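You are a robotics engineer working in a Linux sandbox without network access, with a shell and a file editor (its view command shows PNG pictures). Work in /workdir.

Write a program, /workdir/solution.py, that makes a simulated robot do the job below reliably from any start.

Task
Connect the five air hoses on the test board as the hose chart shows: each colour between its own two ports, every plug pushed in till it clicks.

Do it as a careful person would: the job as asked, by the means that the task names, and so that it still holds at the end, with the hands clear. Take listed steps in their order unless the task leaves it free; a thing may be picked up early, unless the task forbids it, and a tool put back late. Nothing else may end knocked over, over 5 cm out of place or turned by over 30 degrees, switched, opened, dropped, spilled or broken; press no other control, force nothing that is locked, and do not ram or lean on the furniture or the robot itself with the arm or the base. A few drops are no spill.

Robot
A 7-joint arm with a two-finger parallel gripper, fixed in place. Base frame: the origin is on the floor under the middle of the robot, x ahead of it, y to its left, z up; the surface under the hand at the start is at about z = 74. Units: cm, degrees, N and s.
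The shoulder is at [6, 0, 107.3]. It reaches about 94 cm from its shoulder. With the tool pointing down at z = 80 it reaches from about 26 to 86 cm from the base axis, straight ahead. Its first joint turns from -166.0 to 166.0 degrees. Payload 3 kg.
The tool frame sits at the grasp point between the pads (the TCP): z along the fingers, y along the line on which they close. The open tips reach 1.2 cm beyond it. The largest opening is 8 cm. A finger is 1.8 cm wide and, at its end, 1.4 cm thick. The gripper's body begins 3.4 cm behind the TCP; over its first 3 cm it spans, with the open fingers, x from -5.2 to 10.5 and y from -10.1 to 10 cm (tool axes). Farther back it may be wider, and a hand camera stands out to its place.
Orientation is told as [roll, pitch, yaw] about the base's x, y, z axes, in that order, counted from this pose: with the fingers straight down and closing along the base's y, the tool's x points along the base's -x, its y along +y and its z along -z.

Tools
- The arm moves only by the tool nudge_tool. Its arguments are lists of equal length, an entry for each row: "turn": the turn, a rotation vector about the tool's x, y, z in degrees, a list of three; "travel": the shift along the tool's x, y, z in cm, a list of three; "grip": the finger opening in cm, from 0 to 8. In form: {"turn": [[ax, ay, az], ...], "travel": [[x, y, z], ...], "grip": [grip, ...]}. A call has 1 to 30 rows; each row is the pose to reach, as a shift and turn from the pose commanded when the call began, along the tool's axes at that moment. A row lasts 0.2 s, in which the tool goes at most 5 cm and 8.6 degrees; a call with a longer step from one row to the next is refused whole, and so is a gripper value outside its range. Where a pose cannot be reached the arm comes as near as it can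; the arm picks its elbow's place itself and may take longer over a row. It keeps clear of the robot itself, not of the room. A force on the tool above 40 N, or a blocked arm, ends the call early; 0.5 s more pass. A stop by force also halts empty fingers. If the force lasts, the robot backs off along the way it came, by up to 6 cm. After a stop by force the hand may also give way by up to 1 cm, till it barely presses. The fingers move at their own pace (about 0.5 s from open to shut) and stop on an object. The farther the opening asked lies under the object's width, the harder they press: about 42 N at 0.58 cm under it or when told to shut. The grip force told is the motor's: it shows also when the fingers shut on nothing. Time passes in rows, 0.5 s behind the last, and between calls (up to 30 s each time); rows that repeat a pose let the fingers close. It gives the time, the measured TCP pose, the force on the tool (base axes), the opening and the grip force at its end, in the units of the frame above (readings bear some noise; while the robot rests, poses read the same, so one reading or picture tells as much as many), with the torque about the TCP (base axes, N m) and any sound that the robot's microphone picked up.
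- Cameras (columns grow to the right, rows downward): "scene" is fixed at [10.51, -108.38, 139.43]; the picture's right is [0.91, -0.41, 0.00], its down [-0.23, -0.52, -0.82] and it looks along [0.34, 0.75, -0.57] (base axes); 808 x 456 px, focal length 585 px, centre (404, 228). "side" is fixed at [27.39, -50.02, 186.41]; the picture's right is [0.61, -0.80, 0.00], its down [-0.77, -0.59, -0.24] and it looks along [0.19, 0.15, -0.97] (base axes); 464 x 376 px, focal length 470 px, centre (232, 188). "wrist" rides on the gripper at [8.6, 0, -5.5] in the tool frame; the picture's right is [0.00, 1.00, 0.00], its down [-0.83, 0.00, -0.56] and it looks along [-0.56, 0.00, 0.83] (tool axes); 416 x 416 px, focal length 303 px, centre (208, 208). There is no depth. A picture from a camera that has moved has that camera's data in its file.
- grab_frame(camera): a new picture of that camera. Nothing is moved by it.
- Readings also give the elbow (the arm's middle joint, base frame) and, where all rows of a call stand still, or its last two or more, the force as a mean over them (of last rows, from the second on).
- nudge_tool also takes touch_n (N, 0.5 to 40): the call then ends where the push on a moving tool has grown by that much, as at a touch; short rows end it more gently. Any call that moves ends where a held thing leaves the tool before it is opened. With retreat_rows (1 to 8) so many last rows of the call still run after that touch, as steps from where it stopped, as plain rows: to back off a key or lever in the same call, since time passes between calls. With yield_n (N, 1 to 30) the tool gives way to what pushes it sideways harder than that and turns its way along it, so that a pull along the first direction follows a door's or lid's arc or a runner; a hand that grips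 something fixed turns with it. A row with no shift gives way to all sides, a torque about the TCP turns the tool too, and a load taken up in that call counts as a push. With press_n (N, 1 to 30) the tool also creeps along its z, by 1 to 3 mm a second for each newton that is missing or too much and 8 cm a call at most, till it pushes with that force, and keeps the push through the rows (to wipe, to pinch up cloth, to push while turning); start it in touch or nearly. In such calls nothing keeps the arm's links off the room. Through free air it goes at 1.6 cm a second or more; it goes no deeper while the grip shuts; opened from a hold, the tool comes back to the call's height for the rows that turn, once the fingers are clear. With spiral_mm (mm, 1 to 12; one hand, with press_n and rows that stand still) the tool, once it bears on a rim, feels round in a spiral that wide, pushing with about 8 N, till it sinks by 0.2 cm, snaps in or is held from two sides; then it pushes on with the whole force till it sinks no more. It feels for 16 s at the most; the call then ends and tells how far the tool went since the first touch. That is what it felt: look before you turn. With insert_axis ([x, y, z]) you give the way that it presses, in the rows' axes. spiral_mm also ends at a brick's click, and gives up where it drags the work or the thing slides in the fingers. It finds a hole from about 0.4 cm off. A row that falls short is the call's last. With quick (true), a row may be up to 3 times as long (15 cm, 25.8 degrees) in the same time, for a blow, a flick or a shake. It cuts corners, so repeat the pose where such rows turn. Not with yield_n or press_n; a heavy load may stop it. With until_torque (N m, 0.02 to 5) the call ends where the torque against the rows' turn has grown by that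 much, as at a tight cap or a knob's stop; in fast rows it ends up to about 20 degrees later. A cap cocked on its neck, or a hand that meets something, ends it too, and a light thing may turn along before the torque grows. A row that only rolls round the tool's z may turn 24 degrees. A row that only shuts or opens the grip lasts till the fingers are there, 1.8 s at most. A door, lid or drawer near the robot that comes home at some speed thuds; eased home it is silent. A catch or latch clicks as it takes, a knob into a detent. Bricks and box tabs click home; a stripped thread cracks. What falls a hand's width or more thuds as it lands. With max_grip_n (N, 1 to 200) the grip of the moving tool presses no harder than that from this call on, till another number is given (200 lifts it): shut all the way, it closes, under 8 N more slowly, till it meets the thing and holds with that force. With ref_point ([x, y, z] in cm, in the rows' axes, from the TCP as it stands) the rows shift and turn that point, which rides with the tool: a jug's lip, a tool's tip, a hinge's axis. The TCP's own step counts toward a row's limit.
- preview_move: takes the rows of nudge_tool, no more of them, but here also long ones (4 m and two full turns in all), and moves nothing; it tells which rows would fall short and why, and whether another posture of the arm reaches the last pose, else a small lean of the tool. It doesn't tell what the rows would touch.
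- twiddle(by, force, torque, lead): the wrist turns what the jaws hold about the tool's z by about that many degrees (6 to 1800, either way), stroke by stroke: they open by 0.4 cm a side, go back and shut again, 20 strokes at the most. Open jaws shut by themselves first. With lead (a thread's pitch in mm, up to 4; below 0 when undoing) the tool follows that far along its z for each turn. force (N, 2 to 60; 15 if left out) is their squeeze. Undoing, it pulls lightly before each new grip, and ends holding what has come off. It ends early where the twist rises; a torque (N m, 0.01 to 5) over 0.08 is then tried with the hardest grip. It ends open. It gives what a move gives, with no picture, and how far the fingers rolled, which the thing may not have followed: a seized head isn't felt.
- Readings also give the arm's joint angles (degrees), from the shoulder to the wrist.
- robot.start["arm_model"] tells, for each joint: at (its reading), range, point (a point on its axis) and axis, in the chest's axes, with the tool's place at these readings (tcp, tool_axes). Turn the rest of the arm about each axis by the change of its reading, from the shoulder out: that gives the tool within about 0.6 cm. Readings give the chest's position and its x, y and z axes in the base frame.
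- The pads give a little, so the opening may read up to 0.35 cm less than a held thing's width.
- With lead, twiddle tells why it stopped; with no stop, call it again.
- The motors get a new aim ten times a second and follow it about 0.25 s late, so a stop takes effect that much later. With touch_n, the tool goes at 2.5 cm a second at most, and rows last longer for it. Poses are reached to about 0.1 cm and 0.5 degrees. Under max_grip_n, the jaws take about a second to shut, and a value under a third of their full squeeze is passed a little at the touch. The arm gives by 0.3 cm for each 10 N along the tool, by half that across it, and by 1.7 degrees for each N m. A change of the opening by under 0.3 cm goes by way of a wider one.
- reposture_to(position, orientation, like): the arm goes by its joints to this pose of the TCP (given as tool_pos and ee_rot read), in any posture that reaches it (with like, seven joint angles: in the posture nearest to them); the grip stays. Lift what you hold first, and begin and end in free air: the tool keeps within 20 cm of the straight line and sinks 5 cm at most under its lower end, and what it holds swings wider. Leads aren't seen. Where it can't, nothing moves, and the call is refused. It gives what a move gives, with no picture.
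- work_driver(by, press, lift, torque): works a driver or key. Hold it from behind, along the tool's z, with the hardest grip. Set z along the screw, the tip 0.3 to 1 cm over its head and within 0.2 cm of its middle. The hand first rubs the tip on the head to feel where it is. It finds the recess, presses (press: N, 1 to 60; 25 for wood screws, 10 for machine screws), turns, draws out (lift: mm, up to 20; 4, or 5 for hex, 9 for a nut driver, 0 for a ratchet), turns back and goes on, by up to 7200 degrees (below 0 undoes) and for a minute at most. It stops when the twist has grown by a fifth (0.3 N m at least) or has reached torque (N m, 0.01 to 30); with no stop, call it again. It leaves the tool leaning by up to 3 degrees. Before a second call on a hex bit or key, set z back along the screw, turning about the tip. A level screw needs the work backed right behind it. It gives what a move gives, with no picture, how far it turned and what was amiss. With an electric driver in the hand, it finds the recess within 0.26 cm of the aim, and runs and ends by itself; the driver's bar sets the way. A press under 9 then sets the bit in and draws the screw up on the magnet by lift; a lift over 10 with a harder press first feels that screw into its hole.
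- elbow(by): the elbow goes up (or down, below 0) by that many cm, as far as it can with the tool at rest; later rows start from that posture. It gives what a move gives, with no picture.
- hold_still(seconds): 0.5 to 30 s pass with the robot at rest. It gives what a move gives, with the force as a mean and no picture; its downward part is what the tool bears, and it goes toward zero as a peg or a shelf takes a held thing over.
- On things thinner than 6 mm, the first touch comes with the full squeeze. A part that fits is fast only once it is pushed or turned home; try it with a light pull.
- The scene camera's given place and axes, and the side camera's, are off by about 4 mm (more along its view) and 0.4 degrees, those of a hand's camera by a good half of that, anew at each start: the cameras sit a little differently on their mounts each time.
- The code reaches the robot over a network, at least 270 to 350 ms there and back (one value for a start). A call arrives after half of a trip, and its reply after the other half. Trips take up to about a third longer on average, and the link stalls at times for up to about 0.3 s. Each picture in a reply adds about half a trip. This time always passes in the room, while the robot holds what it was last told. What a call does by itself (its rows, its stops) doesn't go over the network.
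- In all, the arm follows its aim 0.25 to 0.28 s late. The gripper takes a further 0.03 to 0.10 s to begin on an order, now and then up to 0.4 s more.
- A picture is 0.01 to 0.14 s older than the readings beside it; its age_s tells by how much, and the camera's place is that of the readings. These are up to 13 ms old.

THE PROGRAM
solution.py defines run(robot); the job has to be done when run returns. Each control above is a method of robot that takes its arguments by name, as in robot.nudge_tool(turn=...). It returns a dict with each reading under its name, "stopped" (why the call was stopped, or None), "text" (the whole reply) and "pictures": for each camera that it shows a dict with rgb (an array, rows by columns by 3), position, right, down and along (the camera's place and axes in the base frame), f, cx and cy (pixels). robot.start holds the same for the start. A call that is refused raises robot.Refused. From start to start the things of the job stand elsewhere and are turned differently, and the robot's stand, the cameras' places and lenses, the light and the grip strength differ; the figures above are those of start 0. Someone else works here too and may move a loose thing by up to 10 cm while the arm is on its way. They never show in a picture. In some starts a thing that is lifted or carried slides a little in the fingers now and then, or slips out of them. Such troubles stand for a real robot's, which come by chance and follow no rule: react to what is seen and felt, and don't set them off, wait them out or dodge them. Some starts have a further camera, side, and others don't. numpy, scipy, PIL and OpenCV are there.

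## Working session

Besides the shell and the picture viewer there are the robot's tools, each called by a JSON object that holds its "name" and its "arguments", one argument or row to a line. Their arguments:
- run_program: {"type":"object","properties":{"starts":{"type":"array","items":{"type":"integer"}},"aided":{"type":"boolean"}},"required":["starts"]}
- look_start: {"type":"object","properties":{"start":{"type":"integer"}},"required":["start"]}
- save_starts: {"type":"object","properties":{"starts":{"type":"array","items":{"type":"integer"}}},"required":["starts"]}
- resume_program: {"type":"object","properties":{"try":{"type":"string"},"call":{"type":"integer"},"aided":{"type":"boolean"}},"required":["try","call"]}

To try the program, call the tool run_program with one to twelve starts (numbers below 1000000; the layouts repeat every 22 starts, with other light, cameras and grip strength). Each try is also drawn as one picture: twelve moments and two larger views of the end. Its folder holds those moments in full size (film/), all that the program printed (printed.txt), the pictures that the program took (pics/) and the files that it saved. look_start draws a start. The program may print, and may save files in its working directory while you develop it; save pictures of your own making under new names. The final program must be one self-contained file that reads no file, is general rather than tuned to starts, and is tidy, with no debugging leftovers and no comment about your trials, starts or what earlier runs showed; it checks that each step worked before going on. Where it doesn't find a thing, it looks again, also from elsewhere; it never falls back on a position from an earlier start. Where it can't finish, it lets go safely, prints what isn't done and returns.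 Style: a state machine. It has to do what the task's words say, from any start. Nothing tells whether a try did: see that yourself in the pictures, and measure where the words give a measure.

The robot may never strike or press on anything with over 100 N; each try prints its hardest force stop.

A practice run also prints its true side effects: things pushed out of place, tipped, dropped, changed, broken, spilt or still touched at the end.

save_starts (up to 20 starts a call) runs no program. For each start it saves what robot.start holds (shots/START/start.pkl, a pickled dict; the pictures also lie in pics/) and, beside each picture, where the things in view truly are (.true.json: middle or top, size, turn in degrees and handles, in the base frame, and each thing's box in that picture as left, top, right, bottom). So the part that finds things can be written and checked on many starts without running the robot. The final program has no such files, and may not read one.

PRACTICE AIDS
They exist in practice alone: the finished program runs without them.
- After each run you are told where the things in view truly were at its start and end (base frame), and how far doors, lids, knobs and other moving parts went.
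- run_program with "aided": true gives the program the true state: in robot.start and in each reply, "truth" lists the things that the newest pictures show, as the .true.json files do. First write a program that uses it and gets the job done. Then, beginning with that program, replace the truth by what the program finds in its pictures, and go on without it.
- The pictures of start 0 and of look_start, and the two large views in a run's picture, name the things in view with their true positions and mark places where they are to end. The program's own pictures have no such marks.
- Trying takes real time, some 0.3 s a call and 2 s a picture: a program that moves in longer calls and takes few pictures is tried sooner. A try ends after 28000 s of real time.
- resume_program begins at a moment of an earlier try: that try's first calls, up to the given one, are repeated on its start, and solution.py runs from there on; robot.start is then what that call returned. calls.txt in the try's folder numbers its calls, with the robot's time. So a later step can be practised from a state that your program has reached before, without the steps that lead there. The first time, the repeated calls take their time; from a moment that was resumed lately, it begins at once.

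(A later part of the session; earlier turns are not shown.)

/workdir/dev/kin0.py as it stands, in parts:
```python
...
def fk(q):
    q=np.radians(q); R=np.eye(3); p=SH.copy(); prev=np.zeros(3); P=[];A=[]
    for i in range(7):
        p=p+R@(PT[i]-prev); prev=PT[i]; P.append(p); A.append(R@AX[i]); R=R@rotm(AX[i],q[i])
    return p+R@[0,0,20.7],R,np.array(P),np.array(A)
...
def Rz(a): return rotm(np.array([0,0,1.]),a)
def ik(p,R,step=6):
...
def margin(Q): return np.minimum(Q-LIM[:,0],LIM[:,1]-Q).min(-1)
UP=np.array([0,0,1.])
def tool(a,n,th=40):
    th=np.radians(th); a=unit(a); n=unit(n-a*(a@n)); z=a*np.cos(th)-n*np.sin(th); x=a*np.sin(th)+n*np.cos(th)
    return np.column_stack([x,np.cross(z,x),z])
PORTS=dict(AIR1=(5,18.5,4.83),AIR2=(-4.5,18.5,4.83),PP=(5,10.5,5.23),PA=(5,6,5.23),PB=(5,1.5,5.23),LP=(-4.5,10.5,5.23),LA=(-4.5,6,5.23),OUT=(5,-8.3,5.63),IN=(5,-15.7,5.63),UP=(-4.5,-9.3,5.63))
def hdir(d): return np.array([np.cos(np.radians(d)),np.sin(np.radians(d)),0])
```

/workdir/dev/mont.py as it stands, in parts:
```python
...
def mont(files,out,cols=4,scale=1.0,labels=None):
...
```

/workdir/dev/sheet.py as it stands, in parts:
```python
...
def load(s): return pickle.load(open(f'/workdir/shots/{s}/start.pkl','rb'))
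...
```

```bash
cd /workdir && cat dev/board0.py dev/ba0.py dev/exp1.py dev/sheet.py dev/mont.py dev/show.py dev/show3.sh; cat solution.py
```

```text
import numpy as np,cv2,pickle,time
from sheet import load
from mont import mont
from scipy.optimize import minimize
def ortho(p,z,x0=-30,x1=90,y0=-80,y1=90,s=1.0):
    X,Y=np.meshgrid(np.arange(x0,x1,1/s),np.arange(y0,y1,1/s))
    P=np.stack([X,Y,np.full_like(X,z)],-1)-p['position']; d=np.maximum(P@p['along'],1e-3)
    u=(P@p['right']/d*p['f']+p['cx']-.5).astype('f4'); v=(P@p['down']/d*p['f']+p['cy']-.5).astype('f4')
    return cv2.remap(cv2.GaussianBlur(p['rgb'],(0,0),1.2),u,v,cv2.INTER_LINEAR)
def find(p):
    lo=ortho(p,74.6).astype('f4'); hi=ortho(p,77.2).astype('f4')
    g=lo.mean(2); br=(lo[...,2]-lo[...,0])/(g+10)
    table=np.clip((br-0.05)/0.15,0,1)*(g>30)*(g<190); white=np.clip((g-120)/50,0,1)*(1-table)
    gold=np.clip(((hi[...,0]-hi[...,2])/(hi.mean(2)+10)-0.4)/0.3,0,1)*(hi[...,1]>0.55*hi[...,0])
    best=(-9,)
    V,U=np.mgrid[-32:33,-32:33]
    for yaw in range(0,360,3):
        c,s=np.cos(np.radians(yaw)),np.sin(np.radians(yaw)); X=c*U+s*V; Y=-s*U+c*V
        d=np.maximum(abs(X)-10,abs(Y)-23)
        k=lambda m:(m/m.sum()).astype('f4')
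        sc=cv2.filter2D(white-table,-1,k((d<0)&(d>-2.5))*.5)+cv2.filter2D(table-white,-1,k((d>0)&(d<2.5))*.5)+cv2.filter2D(gold.astype('f4'),-1,k((abs(X+.5)<7)&(abs(Y-18.5)<1.6)))
        j,i=np.unravel_index(sc.argmax(),sc.shape)
        if sc[j,i]>best[0]: best=(sc[j,i],i-30,j-80,yaw)
    return best
if __name__=='__main__':
    out={}
    for s in range(40):
        t=time.time(); b=find(load(s)['pictures']['scene']); c,sn=np.cos(np.radians(b[3])),np.sin(np.radians(b[3])); d=np.array([6-b[1],-b[2]])
        print(s,np.round(b,2),'shoulder',np.round([c*d[0]+sn*d[1],-sn*d[0]+c*d[1]]),round(time.time()-t,2)); out[s]=b
    pickle.dump(out,open('boards.pkl','wb'))
import pickle,numpy as np,cv2,sys
from scipy.optimize import least_squares
from scipy.spatial.transform import Rotation as Rot
from mont import mont
log=pickle.load(open('/workdir/runs/003_start0/log.pkl','rb'))
def cam(p): return np.array(p['position']),np.column_stack([p['right'],p['down'],p['along']])
def proj(p,X,e=np.zeros(6)):
    c,C=cam(p); c=c+C@e[:3]; C=C@Rot.from_rotvec(e[3:]).as_matrix()
    q=(X-c)@C; return q[...,:2]/q[...,2:]*p['f']+[p['cx'],p['cy']]
def discs(rgb):
    g=cv2.cvtColor(rgb,cv2.COLOR_RGB2GRAY); out=[]
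    n,l,st,ce=cv2.connectedComponentsWithStats((g<125).astype(np.uint8))
    for i in range(1,n):
        x,y,w,h,a=st[i]
        if 12<a<900 and a/(w*h)>0.68 and 0.55<w/h<1.8 and x>3 and y>3 and x+w<412 and y+h<412:
            sub=g[y-2:y+h+2,x-2:x+w+2].astype(float); lo=np.percentile(sub,10); hi=np.percentile(sub,75)
            W=np.clip((hi-15-sub)/(hi-15-lo),0,1); yy,xx=np.mgrid[y-2:y+h+2,x-2:x+w+2]
            out.append(((W*xx).sum()/W.sum()+.5,(W*yy).sum()/W.sum()+.5,W.sum()))
    return np.array(out)
# initial by hand from pic 'all'
pix=dict(AIR1=(765-416,243),AIR2=(770-416,172),PP=(706-416,244),PA=(672-416,244),PB=(638-416,244),LP=(709-416,172),LA=(674-416,172),OUT=(563-416,245),IN=(507-416,245),UP=(552-416,172))
p=log[0][2]; c,C=cam(p); X=[]
for k,(u,v) in pix.items():
    d=C@[(u-208)/p['f'],(v-208)/p['f'],1]; X.append(c+d*(78.7-c[2])/d[2])
X=np.array(X); e=np.zeros(6)
D=[discs(l[2]['rgb']) for l in log[:9]]
for it,th in enumerate([14,8,4,2]):
    obs=[]
    for i,l in enumerate(log[:9]):
        P=proj(l[2],X,e)
        for j in range(10):
            d=np.linalg.norm(D[i][:,:2]-P[j],axis=1)
            if d.min()<th: obs.append((i,j,D[i][d.argmin()]))
    f=lambda v:np.concatenate([proj(log[i][2],v[6:].reshape(-1,3)[j],v[:6])-o[:2] for i,j,o in obs]+[v[:3]*0.5,v[3:6]*30])
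    r=least_squares(f,np.r_[e,X.ravel()],loss='soft_l1',f_scale=0.5); e=r.x[:6]; X=r.x[6:].reshape(-1,3)
    print(len(obs),np.sqrt(np.mean(r.fun**2)),np.round(e[:3],3),np.round(np.degrees(e[3:]),3))
for j,k in enumerate(pix): print(k,np.round(X[j],2),sum(o[1]==j for o in obs),np.round([2*np.sqrt(o[2][2]/np.pi/abs((X[j]-cam(log[o[0]][2])[0])[2]/((X[j]-cam(log[o[0]][2])[0])@cam(log[o[0]][2])[1][:,2])))*((X[j]-cam(log[o[0]][2])[0])@cam(log[o[0]][2])[1][:,2])/302.7 for o in obs if o[1]==j],2))
def tri(name,O):
    r=least_squares(lambda x:np.concatenate([proj(log[i][2],x,e)-np.array(uv) for i,uv in O]),[37,-30,75]); print(name,np.round(r.x,2),np.round(r.fun,1))
tri('btnL',[(0,(647-416,172.5)),(1,(928-832,138)),(2,(1509-1248,136)),(5,(923-832,582-416)),(6,(1342-1248,665-416))])
tri('btnP',[(0,(613-416,243)),(1,(876-832,277)),(2,(1437-1248,277)),(3,(331,695-416)),(4,(738-416,687-416)),(5,(896-832,687-416)),(7,(358,1016-832))])
tri('screwLiftNear',[(0,(465-416,138)),(3,(38,486-416)),(4,(421-416,481-416)),(7,(28,1057-832))])
tri('screwAirNear',[(0,(785-416,139)),(1,(1221-832,70))])
def onz(i,uv,z):
    c,C=cam(log[i][2]); c=c+C@e[:3]; C=C@Rot.from_rotvec(e[3:]).as_matrix(); d=C@[(uv[0]-208)/302.7,(uv[1]-208)/302.7,1]; return np.round(c+d*(z-c[2])/d[2],2)
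tri('cornerLiftNear',[(0,(459-416,131)),(3,(23,471-416)),(7,(14,1056-832))])
for uv in [(459-416,131),(793-416,131),(779-416,268),(471-416,268)]: print(onz(0,uv,74.8))
from kin0 import *
STD={'time','tool_pos','ee_rot','ft_force','moment','gripper_width','grip_force','joint angles','elbow','chest position','chest axes',"joints allow a turn about the tool's z of",'mean force','truth'}
def extra(o): return [l[:200] for l in o['text'].split('\n') if l.split(':')[0] not in STD]
class X(Arm):
    O=np.array([36.57,-29.49,74.]); yaw=0
    def pose(s,k):
        c=s.O+Rz(np.radians(s.yaw))@np.array(k[:3],float); w,b=k[3]+s.yaw,np.radians(k[4]); h=hdir(w)
        a=h*np.cos(b)-UP*np.sin(b); n=UP*np.cos(b)+h*np.sin(b)
        return c+n*0.92-a*0.2,tool(a,n)
    def path(s,K,grip=None,v=3.5,w=7,**kw):
        P=[]
        for k in K:
            k=np.array(k,float); d=k-s.k
            n=int(np.ceil(max(np.linalg.norm(d[:3])/v,np.hypot(d[3],d[4])/w,1)))
            P+=[s.pose(s.k+d*i/n) for i in range(1,n+1)]; s.k=k
        for i in range(0,len(P),30): o=s.rows(P[i:i+30],grip,**kw)
        if extra(o): print(extra(o))
    def pick(s,c,w):
        s.path([[*s.k[:2],max(s.k[2],24),s.k[3],50],[c[0],c[1],24,w,50],[c[0],c[1],6,w,0]],grip=3.2); s.look()
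        s.path([[*c[:2],c[2],w,0]],v=2); s.move(grip=0,hold=3,verbose=False)
    def insert(s):
        s.look(); o=s.r.nudge_tool(turn=[[0,0,0]]*3,travel=[[0,0,0]]*3,grip=[0]*3,press_n=16,spiral_mm=4,insert_axis=(s.R.T@-UP).tolist())
        s.last=o; print(o['time'],o['tool_pos'],o['ft_force'],extra(o)); s.sync()
        s.move(grip=3,hold=2); s.move(s.p-s.R[:,2]*7); s.k[:3]+=Rz(np.radians(-s.yaw))@(-s.R[:,2]*7)-UP*1.5; s.look(); s.path([s.k+[0,0,12,0,0]]); s.look('scene');s.look('side')
    def plugs(s,col):
        o=s.r.grab_frame(camera='side'); T=[t for t in o['truth'] if t['name']==col+' hose plug']; print(T); return T
def repost(s,k):
    s.k=np.array(k,float); p,R=s.pose(s.k); Q=ik(p,R); c=np.minimum(margin(Q),30)-0.2*abs(Q[:,2])-0.1*abs(Q[:,4]); q=Q[c.argmax()]
    s.last=s.r.reposture_to(position=p.tolist(),orientation=Rot.from_matrix(R@R0).as_euler('xyz',degrees=True).tolist(),like=q.tolist()); s.sync()
    print('repost',s.last['time'],np.round(q),s.last['joint angles'],np.round(s.p-p,2),extra(s.last)); s.p,s.R=p,R
X.repost=repost
import pickle, numpy as np, cv2, sys
def load(s): return pickle.load(open(f'/workdir/shots/{s}/start.pkl','rb'))
if __name__=='__main__':
  for g in range(0,24,6):
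    ims=[]
    for s in range(g,g+6):
        d=load(s); im=d['pictures']['scene']['rgb'].copy()
        cv2.putText(im,str(s),(5,25),0,0.9,(255,0,0),2)
        ims.append(cv2.resize(im,(808,456)))
    rows=[np.hstack(ims[i:i+2]) for i in range(0,6,2)]
    cv2.imwrite(f'/workdir/v/scene_{g}.png',np.vstack(rows)[...,::-1])
  for s in range(40):
    d=load(s); print(s,d['tool_pos'],d['ee_rot'],d['chest position'],{c:(p['rgb'].shape[:2],round(p['f']),np.round(p['position']).tolist()) for c,p in d['pictures'].items()})
import sys,cv2,numpy as np,glob,os
def mont(files,out,cols=4,scale=1.0,labels=None):
    ims=[]
    for i,f in enumerate(files):
        im=cv2.imread(f) if isinstance(f,str) else f.copy()
        im=cv2.resize(im,None,fx=scale,fy=scale,interpolation=cv2.INTER_CUBIC if scale>1 else cv2.INTER_AREA)
        l=labels[i] if labels else (os.path.basename(f)[:-4] if isinstance(f,str) else str(i))
        cv2.putText(im,l,(3,14),0,0.5,(255,255,255),3); cv2.putText(im,l,(3,14),0,0.5,(0,0,200),1); ims.append(im)
    h=max(i.shape[0] for i in ims); w=max(i.shape[1] for i in ims)
    rows=(len(ims)+cols-1)//cols; M=np.zeros((rows*h,cols*w,3),np.uint8)
    for k,i in enumerate(ims): M[k//cols*h:k//cols*h+i.shape[0],k%cols*w:k%cols*w+i.shape[1]]=i
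    cv2.imwrite(out,M)
if __name__=='__main__':
    mont(sys.argv[3:],'/workdir/v/a.png',int(sys.argv[1]),float(sys.argv[2]))
import sys,glob,cv2,os
from mont import mont
# show.py run cam x0 y0 x1 y1 scale cols [first last]
r=glob.glob('/workdir/runs/%03d_*'%int(sys.argv[1]))[0]; x0,y0,x1,y1=map(int,sys.argv[3:7])
F=sorted(glob.glob(r+'/pics/*_%s.png'%sys.argv[2]))
if len(sys.argv)>9: F=[f for f in F if int(sys.argv[9])<=int(os.path.basename(f).split('_')[0])<=int(sys.argv[10])]
mont([cv2.imread(f)[y0:y1,x0:x1] for f in F],'/workdir/v/%s.png'%sys.argv[2],int(sys.argv[8]),float(sys.argv[7]),[os.path.basename(f)[:-4] for f in F])
cd /workdir/dev; python3 show.py $1 scene 150 60 600 456 0.9 4 $2 9999;  python3 show.py $1 side 60 60 400 376 1.15 4 $2 9999; python3 show.py $1 wrist 0 0 416 416 0.75 5 $2 9999; python3 -c "
import cv2,numpy as np
I=[cv2.imread('/workdir/v/%s.png'%c) for c in ('scene','side','wrist')]; w=max(i.shape[1] for i in I)
cv2.imwrite('/workdir/v/a.png',np.vstack([np.pad(i,((0,0),(0,w-i.shape[1]),(0,0))) for i in I]))"
import sys; sys.path.insert(0,'/workdir/dev')
from exp1 import *
def run(robot):
    A=X(robot); A.grip=4
    A.k=np.array([31.3-36.57,-65.6+29.49,6,-83,21])
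    c=np.array([33.95,-65.7,75.05])-A.O; w=-77
    A.path([[c[0],c[1],6,w,21]]); A.look()
    A.path([[*c,w,21]],v=2); A.look(); A.move(grip=0,hold=3); A.look()
    P2=np.array(PORTS['LA'])
    A.path([[c[0],c[1]+3,7,w,25],[2,-22,14,-70,50],[8,-9,16,-30,60]]); A.look('scene');A.look('side')
    A.path([[2,3,15,0,80],[P2[0],P2[1],P2[2]+6,0,90],[P2[0],P2[1],P2[2]+2.7,0,90]]);A.look('scene')
    A.insert()
```

View /workdir/start0/pics/000_scene.png

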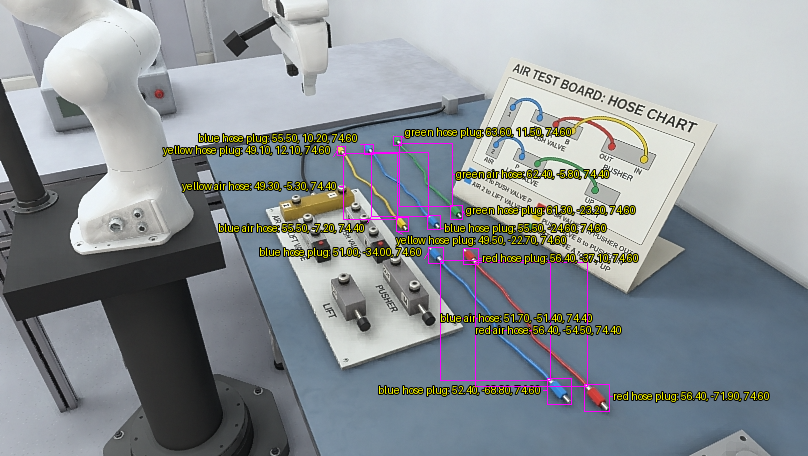

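```bash
cd /workdir && ls shots/0 shots/0/pics pics | head -40; cat shots/0/pics/*scene*.true.json 2>/dev/null | head -c 3000; ls v; cat runs/012_start0/printed.txt; cat runs/012_start0/calls.txt | tail -30
```

```text
pics:

shots/0:
pics
start.pkl

shots/0/pics:
000_scene.json
000_scene.png
000_scene.true.json
000_side.json
000_side.png
000_side.true.json
000_wrist.json
000_wrist.png
000_wrist.true.json
{"time_s": 0.0, "things": [{"name": "blue air hose", "centre": [51.7, -51.4, 74.4], "corners": [[51.1, -36.1, 74.6], [51.1, -36.1, 74.6], [52.3, -66.7, 74.6], [52.3, -66.7, 74.6]], "top_z": 74.6, "box": [440, 260, 550, 380]}, {"name": "blue hose plug", "centre": [51.0, -34.0, 74.6], "size": [1.5, 1.3, 4.4], "yaw": 2.0, "tilt": 90, "foot_top_z": [73.7, 75.6], "box": [428, 247, 443, 263]}, {"name": "blue hose plug", "centre": [52.4, -68.8, 74.6], "size": [1.5, 1.3, 4.4], "yaw": 2.0, "tilt": 90, "foot_top_z": [73.7, 75.6], "box": [547, 378, 571, 404]}, {"name": "blue air hose", "centre": [55.5, -7.2, 74.4], "corners": [[55.5, 8.1, 74.6], [55.5, 8.1, 74.6], [55.5, -22.5, 74.6], [55.5, -22.5, 74.6]], "top_z": 74.6, "box": [371, 152, 428, 216]}, {"name": "blue hose plug", "centre": [55.5, 10.2, 74.6], "size": [1.5, 1.3, 4.4], "yaw": 0.0, "tilt": 90, "foot_top_z": [73.7, 75.6], "box": [364, 144, 373, 154]}, {"name": "blue hose plug", "centre": [55.5, -24.6, 74.6], "size": [1.5, 1.3, 4.4], "yaw": 0.0, "tilt": 90, "foot_top_z": [73.7, 75.6], "box": [427, 215, 440, 229]}, {"name": "red air hose", "centre": [56.4, -54.5, 74.4], "corners": [[56.4, -39.2, 74.6], [56.4, -69.8, 74.6], [56.4, -69.8, 74.6], [56.4, -39.2, 74.6]], "top_z": 74.6, "box": [475, 262, 587, 386]}, {"name": "red hose plug", "centre": [56.4, -37.1, 74.6], "size": [1.5, 1.3, 4.4], "yaw": 0.0, "tilt": 90, "foot_top_z":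 [73.7, 75.6], "box": [463, 248, 478, 264]}, {"name": "red hose plug", "centre": [56.4, -71.9, 74.6], "size": [1.5, 1.3, 4.4], "yaw": 0.0, "tilt": 90, "foot_top_z": [73.7, 75.6], "box": [584, 384, 609, 411]}, {"name": "yellow air hose", "centre": [49.3, -5.3, 74.4], "corners": [[49.2, 10.0, 74.6], [49.2, 10.0, 74.6], [49.5, -20.6, 74.6], [49.5, -20.6, 74.6]], "top_z": 74.6, "box": [343, 153, 397, 219]}, {"name": "yellow hose plug", "centre": [49.1, 12.1, 74.6], "size": [1.5, 1.3, 4.4], "yaw": 1.0, "tilt": 90, "foot_top_z": [73.7, 75.6], "box": [337, 146, 345, 155]}, {"name": "yellow hose plug", "centre": [49.5, -22.7, 74.6], "size": [1.5, 1.3, 4.4], "yaw": 1.0, "tilt": 90, "foot_top_z": [73.7, 75.6], "box": [396, 217, 408, 231]}, {"name": "green air hose", "centre": [62.4, -5.8, 74.4], "corners": [[63.4, 9.4, 74.6], [61.4, -21.1, 74.6], [61.4, -21.1, 74.6], [63.4, 9.4, 74.6]], "top_z": 74.6, "box": [399, 143, 452, 206]}, {"name": "green hose plug", "centre": [63.6, 11.5, 74.6], "size": [1.5, 1.3, 4.4], "yaw": -4.0, "tilt": 90, "foot_top_z": [73.7, 75.6], "box": [393, 136, 401, 145]}, {"name": "green hose plug", "centre": [61.3, -23.2, 74.6], "size": [1.5, 1.3, 4.4], "yaw": -4.0, "tilt": 90, "foot_top_z": [73.7, 75.6], "box": [450, 205, 462, 219]}]}a.png
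b.png
scene.png
scene_0.png
scene_12.png
scene_18.png
scene_6.png
side.png
wrist.png
t 44.5 err [ 0.01 -0.03  0.04] [ 0.12 -0.06  0.05] F [-0.1, -0.7, 0.1] w 3.97 stop None q [-60.4, 44.2, -8.0, 106.3, -10.2, 1.4, -157.6] []
t 46.3 err [ 0.03 -0.07  0.08] [ 0.02 -0.09  0.05] F [0.1, 0.9, -0.2] w 3.97 stop None q [-60.2, 51.1, -8.5, 102.8, -10.8, -1.9, -156.1] []
t 48.8 err [ 0.01 -0.04  0.05] [ 0.12 -0.06  0.15] F [-0.2, 0.6, -0.3] w 1.21 stop None q [-60.2, 51.1, -8.5, 102.8, -10.7, -1.9, -156.1] []
t 52.7 err [-0.11  0.01  0.1 ] [ 0.09 -0.05  0.08] F [0.1, -0.4, 0.7] w 1.21 stop None q [-58.6, 18.5, 14.9, 118.6, -8.7, 53.7, -188.3] []
t 56.6 err [-0.18 -0.12  0.17] [0.15 0.1  0.17] F [0.6, -0.5, 0.0] w 1.21 stop None q [-50.1, 17.0, 17.0, 139.5, -28.1, 63.4, -190.7] []
70.5 [32.86, -23.45, 80.84] [0.7, -1.0, -0.8] ['the tool went since the first touch: [0.09, 0.1, -0.33]', 'stopped in row 3: it sank and bears again, or is held from two sides; the commanded pose is now the measured one']
t 72.1 err [0.   0.01 0.  ] [0. 0. 0.] F [0.2, 0.8, -0.6] w 3.01 stop None q [-48.2, 20.2, 15.9, 138.1, -30.1, 63.9, -186.7] []
t 73.4 err [-0.01  0.01  0.11] [-0.  -0.1  0. ] F [0.3, 0.1, -0.3] w 3.01 stop None q [-46.3, 17.2, 18.4, 131.2, -25.0, 73.2, -189.5] []
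t 75.5 err [ 0.   -0.02  0.06] [ 0.23 -0.3   0.11] F [-0.6, -0.2, -0.1] w 3.01 stop None q [-47.0, 2.4, 19.3, 129.6, -17.9, 85.0, -200.1] []
11 27.9 s nudge_tool
12 29.4 s nudge_tool
13 30.6 s nudge_tool
14 30.9 s grab_frame
15 32.6 s nudge_tool
16 33.0 s grab_frame
17 33.5 s grab_frame
18 34.0 s grab_frame
19 40.4 s reposture_to
20 42.5 s nudge_tool
21 42.8 s grab_frame
22 44.5 s nudge_tool
23 44.8 s grab_frame
24 46.3 s nudge_tool
25 46.8 s grab_frame
26 48.8 s nudge_tool
27 49.1 s grab_frame
28 52.7 s nudge_tool
29 53.2 s grab_frame
30 53.6 s grab_frame
31 56.6 s nudge_tool
32 56.9 s grab_frame
33 57.4 s grab_frame
34 70.5 s nudge_tool
35 72.1 s nudge_tool
36 73.4 s nudge_tool
37 73.7 s grab_frame
38 75.5 s nudge_tool
39 75.8 s grab_frame
40 76.3 s grab_frame
```

```bash
cd /workdir/dev && cat > lay.py <<'E'
import pickle,json,numpy as np,cv2
from sheet import load
from mont import mont
B=pickle.load(open('boards.pkl','rb'))
ims=[]
for s in range(22):
    p=load(s)['pictures']['scene']; b=B[s]; c,sn=np.cos(np.radians(b[3])),np.sin(np.radians(b[3]))
    k=3.2
    X,Y=np.meshgrid(np.arange(-20,55,1/k),np.arange(60,-60,-1/k))
    P=np.stack([b[1]+c*X-sn*Y,b[2]+sn*X+c*Y,np.full_like(X,74.5)],-1)-p['position']; d=np.maximum(P@p['along'],1e-3)
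    u=(P@p['right']/d*p['f']+p['cx']-.5).astype('f4'); v=(P@p['down']/d*p['f']+p['cy']-.5).astype('f4')
    im=cv2.remap(p['rgb'],u,v,cv2.INTER_LINEAR)[...,::-1].copy()
    d=np.array([6-b[1],-b[2]]); sh=np.array([c*d[0]+sn*d[1],-sn*d[0]+c*d[1]])
    for r in (60,70,80): cv2.circle(im,(int((sh[0]+20)*k),int((60-sh[1])*k)),int(r*k),(255,255,255),1)
    ims.append(im)
mont(ims,'../v/a.png',8,1)
E
python3 lay.py
```

```text
(no output)
```

View /workdir/v/a.png

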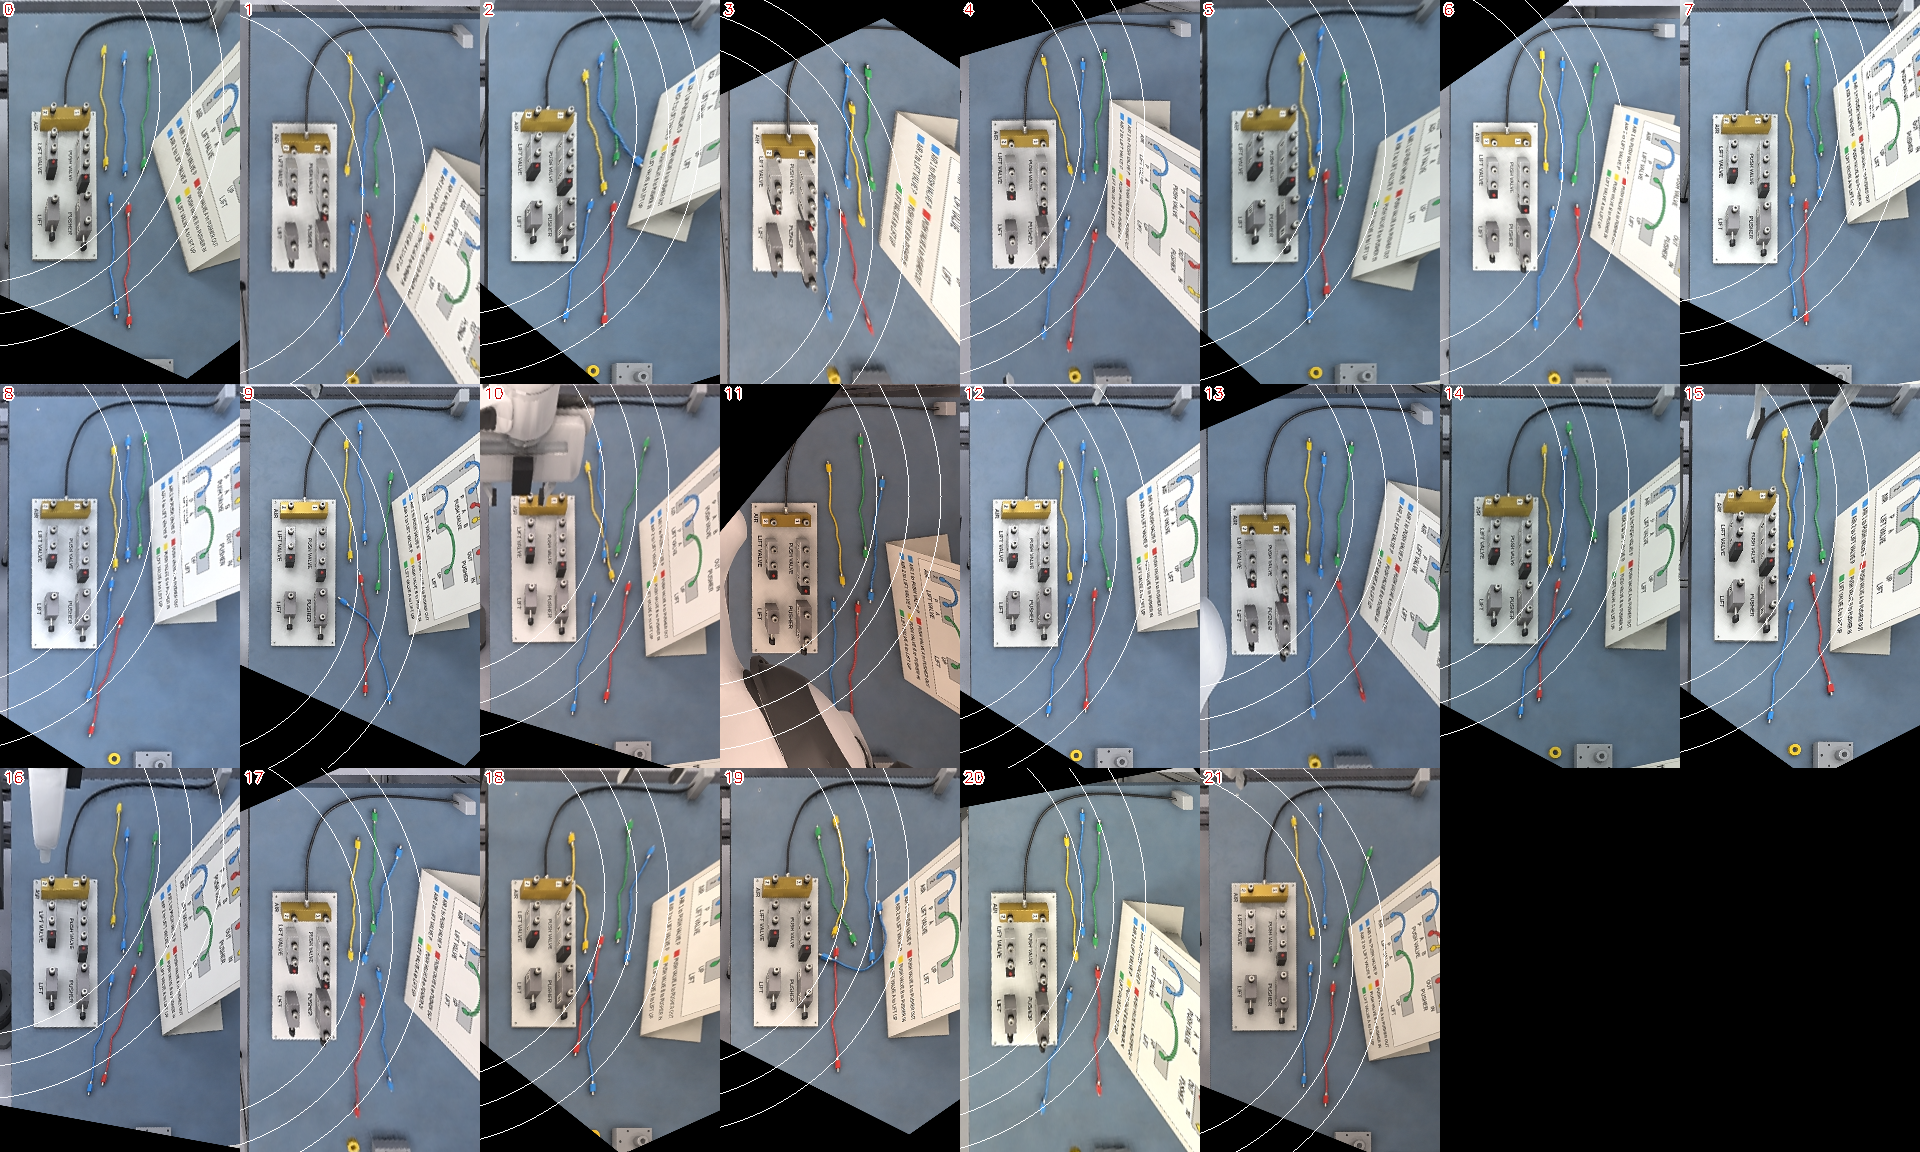

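```bash
cd /workdir/dev
cat > k3.py <<'E'
import pickle
from kin0 import *
B=pickle.load(open('boards.pkl','rb'))
def key(s,X,Y,Z,w,pitch,th=40):
    b=B[s]; c=np.array([b[1],b[2],74.])+Rz(np.radians(b[3]))@np.array([X,Y,Z]); h=hdir(w+b[3]); be=np.radians(pitch)
    a=h*np.cos(be)-UP*np.sin(be); n=UP*np.cos(be)+h*np.sin(be)
    return c+n*0.92-a*0.2,tool(a,n,th)
def best(p,R,br):
    Q=ik(p,R,4)
    if len(Q): Q=Q[(Q[:,6]<-45)==br]
    if len(Q): Q=Q[[fk(q)[2][3][2]>112 for q in Q]] 
    return margin(Q).max() if len(Q) else -1
if __name__=='__main__':
  sh={}
  for s in range(22):
    b=B[s]; sh[s]=(Rz(np.radians(-b[3]))@np.array([6-b[1],-b[2],0]))[:2].round()
  print({k:(tuple(v),B[k][3]) for k,v in sh.items()})
  H=range(-130,111,10)
  S=[max(sh,key=lambda s:sh[s][1]),min((s for s in sh if sh[s][0]>-36),key=lambda s:sh[s][1]),max((s for s in sh if sh[s][0]<-36),key=lambda s:sh[s][1]),min(sh,key=lambda s:sh[s][1])]
  for s in S:
    print('layout',s,sh[s]); print('      ',' '.join('%4d'%h for h in H))
    for k in ('AIR2','LP','UP','AIR1','PB','OUT','IN'):
        x,y,z=PORTS[k]
        print('%-5s '%k,' '.join('%4d'%best(*key(s,x,y,z+2,h,90),True) for h in H),'|',' '.join('%3d'%best(*key(s,x,y,z+2,h,90),False) for h in range(20,121,10)))
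E
python3 k3.py
```

```text
{0: ((np.float64(-30.0), np.float64(31.0)), 0), 1: ((np.float64(-42.0), np.float64(-1.0)), 45), 2: ((np.float64(-31.0), np.float64(21.0)), 0), 3: ((np.float64(-42.0), np.float64(-11.0)), 45), 4: ((np.float64(-42.0), np.float64(20.0)), 45), 5: ((np.float64(-42.0), np.float64(18.0)), 90), 6: ((np.float64(-42.0), np.float64(9.0)), 45), 7: ((np.float64(-30.0), np.float64(25.0)), 0), 8: ((np.float64(-42.0), np.float64(24.0)), 90), 9: ((np.float64(-43.0), np.float64(2.0)), 45), 10: ((np.float64(-41.0), np.float64(27.0)), 90), 11: ((np.float64(-31.0), np.float64(25.0)), 0), 12: ((np.float64(-41.0), np.float64(11.0)), 45), 13: ((np.float64(-32.0), np.float64(24.0)), 0), 14: ((np.float64(-41.0), np.float64(27.0)), 90), 15: ((np.float64(-41.0), np.float64(22.0)), 90), 16: ((np.float64(-30.0), np.float64(36.0)), 0), 17: ((np.float64(-42.0), np.float64(8.0)), 45), 18: ((np.float64(-41.0), np.float64(21.0)), 90), 19: ((np.float64(-41.0), np.float64(25.0)), 90), 20: ((np.float64(-42.0), np.float64(18.0)), 90), 21: ((np.float64(-42.0), np.float64(1.0)), 45)}
layout 16 [-30.  36.]
       -130 -120 -110 -100  -90  -80  -70  -60  -50  -40  -30  -20  -10    0   10   20   30   40   50   60   70   80   90  100  110
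AIR2     14   19   22   25   26   28   30   33   34   35   35   35   35   34   31   29   27   23   18   15   10   13   22   18   13 |  18  22  20  16  13  10  13  22  18  13   7
LP       27   30   32   34   36   39   41   43   44   44   44   43   42   40   37   30   26   18   14    6   11   20   24   20   15 |  22  27  23  20  17  15  20  24  18  13   5
UP       58   62   61   58   54   52   50   46   42   38   34   30   26   22   14    6    2   -1   -1    5   14   27   36   31   26 |  27  33  38  38  36  37  36  33  22  25  24
AIR1     24   28   32   35   38   40   42   45   47   49   49   50   50   46   42   38   34   29   22   14   10    6   11   20   27 |  10  18  22  27  28  25  22  20  20  27  22
PB       49   51   54   58   61   58   55   54   50   46   43   40   36   31   26   22   14    6    2   -1    2   11   21   36   31 |  18  26  30  34  36  33  32  36  38  24  22
OUT      64   61   59   56   54   50   48   45   42   38   34   30   26   22   14   10    2   -1   -1   -1    1   10   21   40   34 |  22  26  31  36  42  41  38  35  34  22  28
IN       54   51   48   44   41   38   36   34   31   29   26   22   14   10    6   -1   -1   -1   -1   -1   -1    8   17   39   38 |  22  26  31  36  41  42  37  29  31  26  33
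layout 2 [-31.  21.]
       -130 -120 -110 -100  -90  -80  -70  -60  -50  -40  -30  -20  -10    0   10   20   30   40   50   60   70   80   90  100  110
AIR2      8    2    5    8   12   15   18   20   22   24   26   27   28   28   28   28   27   24   22   19   16   12    7    9   15 |   2   6  10  18  16  13   9   6   9  15  16
LP        6    9   14   17   21   22   24   26   28   29   31   31   31   31   30   28   26   23   20   16   12    8   12   20   16 |  10  13  20  16  13  10   7  12  20  16  11
UP       34   38   40   42   44   47   49   51   51   50   47   45   42   37   30   26   18   14    6    4   12   21   28   23   19 |  25  30  28  25  22  21  21  28  22  10  12
AIR1     21   15   19   22   26   30   32   34   36   39   41   42   44   44   44   43   42   40   38   31   26   18   14   10   11 |  -1   2  10  18  22  26  24  21  18  15  19
PB       27   32   36   38   41   43   46   48   50   52   53   50   46   44   41   36   30   26   18   14    6    4   11   21   29 |  10  18  24  29  29  26  24  22  23  29  23
OUT      41   46   48   50   53   56   58   56   54   50   46   44   41   37   30   26   22   14    6    2    0    8   17   31   32 |  18  22  28  34  33  30  29  29  35  31  18
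IN       53   56   59   62   59   57   54   50   48   46   42   38   34   30   25   18   10    6   -1   -1    1   10   19   36   33 |  18  26  30  34  38  36  35  27  39  24  24
layout 10 [-41.  27.]
       -130 -120 -110 -100  -90  -80  -70  -60  -50  -40  -30  -20  -10    0   10   20   30   40   50   60   70   80   90  100  110
AIR2     18   20   24   28   33   34   36   38   41   43   45   46   47   47   46   45   42   37   30   26   18   14    6    9   18 |   2  10  13  22  26  26  23  20  18  18  27
LP       25   28   33   37   38   41   43   46   48   50   51   52   50   46   42   38   34   30   22   14   10    6    8   17   29 |  10  13  22  26  29  26  23  21  20  29  25
UP       53   56   59   62   60   58   54   51   49   46   42   38   34   30   26   18   10    6   -1   -1    0    9   18   35   33 |  18  26  30  34  39  36  35  38  38  25  24
AIR1     32   34   38   43   46   49   52   54   58   58   54   53   50   46   42   38   34   30   26   18   14    6    2    1    9 |  -1   2  10  18  23  29  34  33  31  30  30
PB       48   52   56   59   62   60   58   54   52   50   46   42   38   34   30   26   22   14    6    2   -1   -1    3   12   24 |   6  13  22  26  30  36  39  37  38  37  35
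OUT      62   63   60   58   55   52   50   47   45   42   38   34   30   26   22   14   10    2   -1   -1   -1   -1    5   14   31 |  10  18  24  30  34  38  42  40  36  38  22
IN       58   55   52   48   45   41   38   35   34   31   30   26   22   18   10    6    2   -1   -1   -1   -1   -1    4   14   34 |  10  18  26  30  34  39  43  39  35  38  26
layout 3 [-42. -11.]
       -130 -120 -110 -100  -90  -80  -70  -60  -50  -40  -30  -20  -10    0   10   20   30   40   50   60   70   80   90  100  110
AIR2     24   30   35   37   33   34   37   41   46   49   52   55   58   59   57   54   50   48   46   42   38   34   30   22   18 |  -1  -1  -1  -1  -1  -1   2  10  18  23  29
LP       23   28   30   26   26   29   33   37   42   44   46   49   51   54   56   54   51   49   46   42   38   34   29   22   14 |  -1  -1  -1  -1  -1   6  10  18  24  30  32
UP       22   17   19   22   26   30   34   36   38   40   43   45   46   47   47   47   46   42   38   34   30   22   14   10    6 |  -1  -1   6  10  18  23  29  25  22  19  17
AIR1     34   44   46   45   47   50   54   59   62   62   59   57   54   51   49   46   42   40   37   34   30   22   18   10    6 |  -1  -1  -1  -1  -1  -1   2  10  18  25  30
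PB       38   36   34   36   40   44   49   51   54   58   61   58   55   53   50   46   42   40   36   30   26   22   14    6    2 |  -1  -1  -1  -1   6  13  18  26  30  34  35
OUT      33   31   34   38   42   46   49   52   55   58   58   57   54   50   47   44   41   38   33   26   22   14    6    2   -1 |  -1  -1   2   6  13  22  26  30  36  33  31
IN       31   33   37   42   46   49   52   54   58   59   57   54   50   47   45   42   38   34   26   22   14   10    2   -1    4 |  -1  -1   6  13  22  26  30  35  33  31  30
```

```bash
cd /workdir/dev && python3 - <<'E'
import glob,cv2
from mont import mont
F=sorted(glob.glob('../runs/012_start0/pics/*wrist.png')); print(F)
F=F[-8:]
mont(F,'../v/a.png',4,1.0)
E
ls ../runs/012_start0 ../runs/012_start0/film; cat ../runs/012_start0/pics/*37*wrist.json | head -c 1500
```

```text
['../runs/012_start0/pics/029_wrist.png', '../runs/012_start0/pics/031_wrist.png', '../runs/012_start0/pics/034_wrist.png', '../runs/012_start0/pics/036_wrist.png', '../runs/012_start0/pics/043_wrist.png', '../runs/012_start0/pics/048_wrist.png']
../runs/012_start0:
calls.txt
film
film.png
log.pkl
pics
printed.txt
solution.py

../runs/012_start0/film:
00_33s.png
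01_40s.png
02_40s.png
03_47s.png
04_53s.png
05_53s.png
06_53s.png
07_57s.png
08_71s.png
09_76s.png
10_76s.png
11_77s.pngcat: '../runs/012_start0/pics/*37*wrist.json': No such file or directory
```

View /workdir/v/a.png

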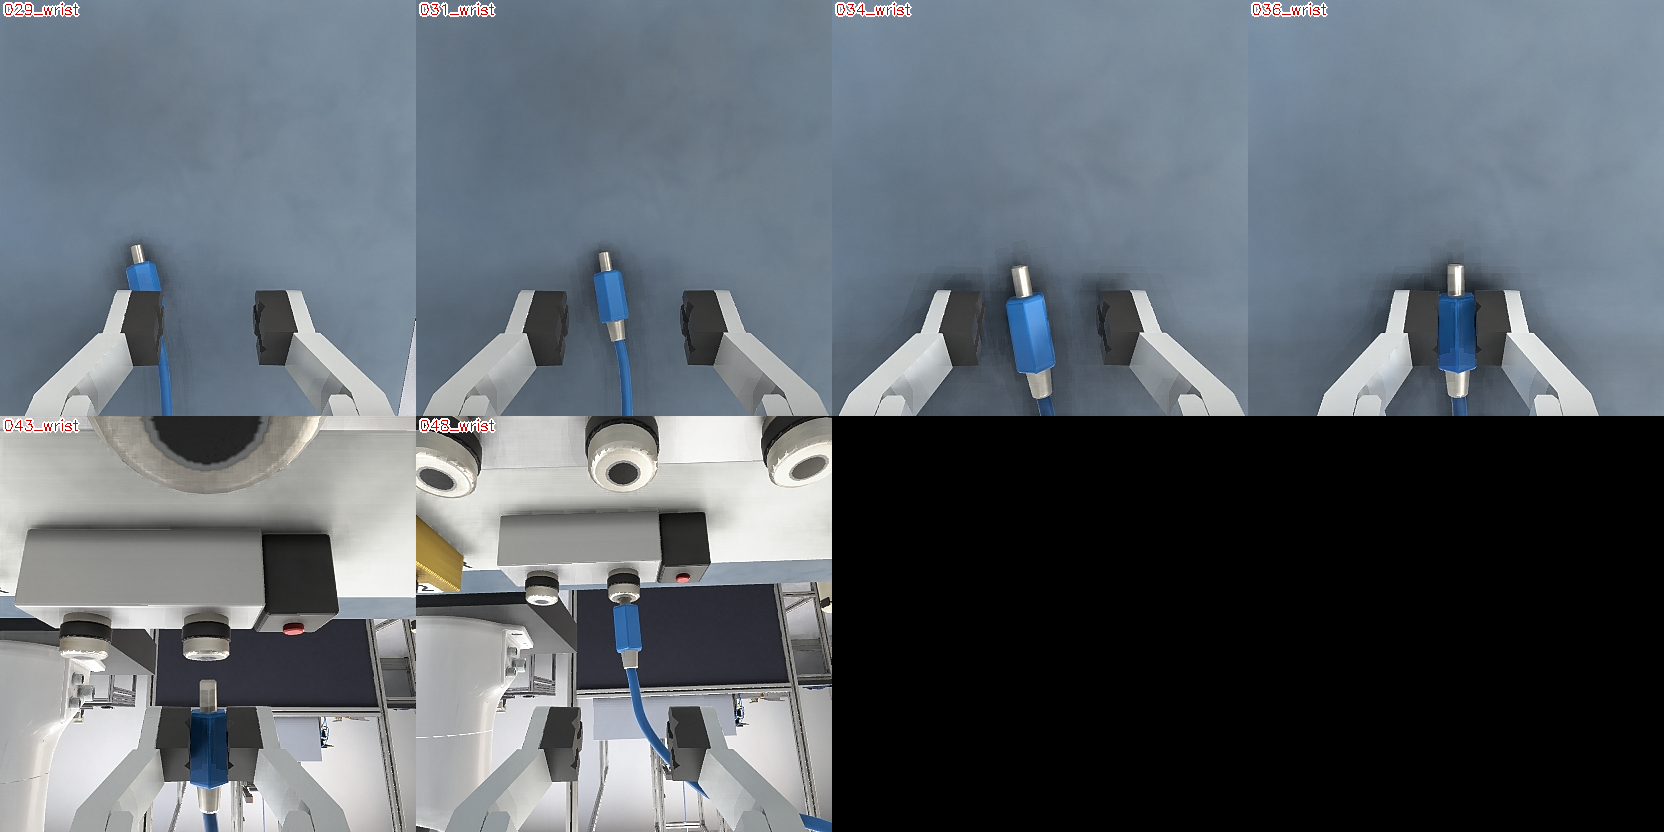

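```bash
cd /workdir/dev && python3 - <<'E'
import json,glob,numpy as np
from sheet import load
names={}
for s in range(40):
    for f in glob.glob(f'../shots/{s}/pics/*.true.json'):
        for t in json.load(open(f))['things']:
            names.setdefault(t['name'],[]).append((s,t))
for k,v in names.items(): print(k,len(v),v[0][1] if 'hose p' not in k and 'air hose' not in k else '')
seen=set()
for k in names:
    if 'chart' in k:
        for s,t in names[k]:
            if s<22 and s not in seen: seen.add(s); print(s,{a:b for a,b in t.items() if a not in('name','box')})
d=load(3); print(d.keys()); print(d['arm_model']); print(d['text'][:1500])
print([ (load(s)['chest position'],load(s)['chest axes'][0]) for s in range(0,40,7)])
print({k:(v if k!='rgb' else v.shape) for k,v in d['pictures']['wrist'].items()})
E
cat ../runs/012_start0/pics/048_wrist.json
```

```text
blue air hose 240 
blue hose plug 480 
red air hose 120 
red hose plug 240 
yellow air hose 120 
yellow hose plug 240 
green air hose 120 
green hose plug 240 
buffer ring 3 {'name': 'buffer ring', 'centre': [80.3, 7.4, 74.4], 'size': [3.6, 3.6, 0.8], 'yaw': -45.0, 'tilt': 0, 'foot_top_z': [74.0, 74.8], 'box': [193, 264, 213, 282]}
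hose chart 12 {'name': 'hose chart', 'centre': [71.3, 55.4, 87.3], 'size': [42.0, 19.3, 26.5], 'yaw': -41.0, 'tilt': 0, 'foot_top_z': [74.0, 100.5], 'box': [161, 195, 416, 416]}
12 {'centre': [71.3, 55.4, 87.3], 'size': [42.0, 19.3, 26.5], 'yaw': -41.0, 'tilt': 0, 'foot_top_z': [74.0, 100.5]}
dict_keys(['stopped', 'text', 'time', 'tool_pos', 'ee_rot', 'ft_force', 'moment', 'gripper_width', 'grip_force', 'joint angles', 'elbow', 'chest position', 'chest axes', 'pictures', 'arm_model'])
{'at': [10.71, -18.05, 0.3, 138.84, 0.11, 59.21, 10.95], 'range': [[-164.0, 164.0], [-99.0, 99.0], [-164.0, 164.0], [6.0, 174.0], [-164.0, 164.0], [-33.0, 179.0], [-209.0, 119.0]], 'point': [[6.0, 0.0, 0.0], [6.0, 0.0, 0.0], [-3.62, -1.82, 30.05], [4.08, -0.32, 32.6], [40.61, 6.75, 20.03], [40.61, 6.75, 20.03], [49.25, 8.42, 9.33]], 'axis': [[0.0, 0.0, 1.0], [-0.1858, 0.9826, 0.0], [-0.3044, -0.0575, 0.9508], [-0.1906, 0.9817, -0.0016], [0.8434, 0.1629, -0.512], [-0.1897, 0.9818, 0.0], [0.0, 0.0, -1.0]], 'slides': [False, False, False, False, False, False, False], 'tcp': [49.25, 8.42, -0.67], 'tool_axes': [[-1.0, 0.0002, 0.0], [0.0002, 1.0, 0.0], [0.0, 0.0, -1.0]]}
time: 0.0
tool_pos: [49.24, 8.42, 106.64]
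ee_rot: [0.0, 0.0, 0.0]
ft_force: [0.2, -0.2, 0.2]
moment: [-0.02, -0.06, -0.01]
gripper_width: 7.98
grip_force: 0.0
joint angles: [10.7, -18.0, 0.3, 138.8, 0.1, 59.2, 10.9]
elbow: [3.79, -0.43, 139.99]
chest position: [-0.01, 0.01, 107.3]
chest axes: [[1.0, -0.0002, 0.0], [0.0002, 1.0, 0.0], [0.0, 0.0, 1.0]]
[([-0.0, -0.01, 107.31], [1.0, 0.0, 0.0]), ([0.0, 0.0, 107.3], [1.0, 0.0, 0.0]), ([0.0, -0.01, 107.31], [1.0, 0.0, 0.0]), ([-0.0, 0.01, 107.3], [1.0, -0.0002, 0.0]), ([-0.0, -0.0, 107.3], [1.0, -0.0002, 0.0]), ([-0.02, -0.0, 107.29], [1.0, 0.0, 0.0])]
{'position': array([ 40.74,   8.43, 112.05]), 'right': array([ 3.e-04,  1.e+00, -2.e-03]), 'down': array([0.8267, 0.0009, 0.5625]), 'along': array([ 0.5625, -0.0019, -0.8267]), 'f': 302.7, 'cx': 208.0, 'cy': 208.0, 'age_s': 0.023, 'rgb': (416, 416, 3)}
{"position": [47.57, -23.41, 84.37], "right": [-0.007, -0.9995, 0.0312], "down": [-0.2393, 0.032, 0.9704], "along": [-0.9709, -0.0006, -0.2394], "f": 302.7, "cx": 208.0, "cy": 208.0, "age_s": 0.038}
```

```bash
cd /workdir/dev && python3 - <<'E'
import pickle,numpy as np,cv2
from mont import mont
log=pickle.load(open('/workdir/runs/003_start0/log.pkl','rb'))
print([(l[0],l[1],np.round(l[2]['position'])) for l in log])
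O=np.array([36.57,-29.49,74.]); k=16
ims=[]
for i,z in ((0,3.8),(2,3.8),(3,4.2),(5,4.0)):
    p=log[i][2]
    Y,X=np.meshgrid(np.arange(-26,26,1/k),np.arange(-12,12,1/k))
    P=np.stack([X,Y,np.full_like(X,z)],-1)+O-p['position']; d=P@p['along']
    im=cv2.remap(p['rgb'],(P@p['right']/d*p['f']+p['cx']-.5).astype('f4'),(P@p['down']/d*p['f']+p['cy']-.5).astype('f4'),cv2.INTER_CUBIC)[...,::-1].copy()
    for y in range(-25,26,5): cv2.line(im,(int((y+26)*k),0),(int((y+26)*k),30),(0,0,255)); cv2.putText(im,str(y),(int((y+26)*k),40),0,.4,(0,0,255))
    for y in range(-25,26):
        for x in (-10,-7.5,-5,0,5,7.5,10): cv2.circle(im,(int((y+26)*k),int((x+12)*k)),1,(0,0,255),-1)
    ims.append(im)
mont(ims,'../v/a.png',2,1)
E
```

```text
[('all', 'wrist', array([ 30., -30., 117.])), ('a', 'wrist', array([ 31., -20.,  97.])), ('b', 'wrist', array([ 31., -30.,  97.])), ('c', 'wrist', array([ 31., -40.,  97.])), ('d', 'wrist', array([ 23., -40.,  93.])), ('e', 'wrist', array([ 23., -20.,  93.])), ('f', 'wrist', array([28., -9., 93.])), ('g', 'wrist', array([ 28., -29.,  93.])), ('plug', 'wrist', array([ 41., -23.,  88.])), ('shut', 'wrist', array([ 41., -23.,  88.])), ('2', 'wrist', array([ 41., -23.,  88.]))]
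```

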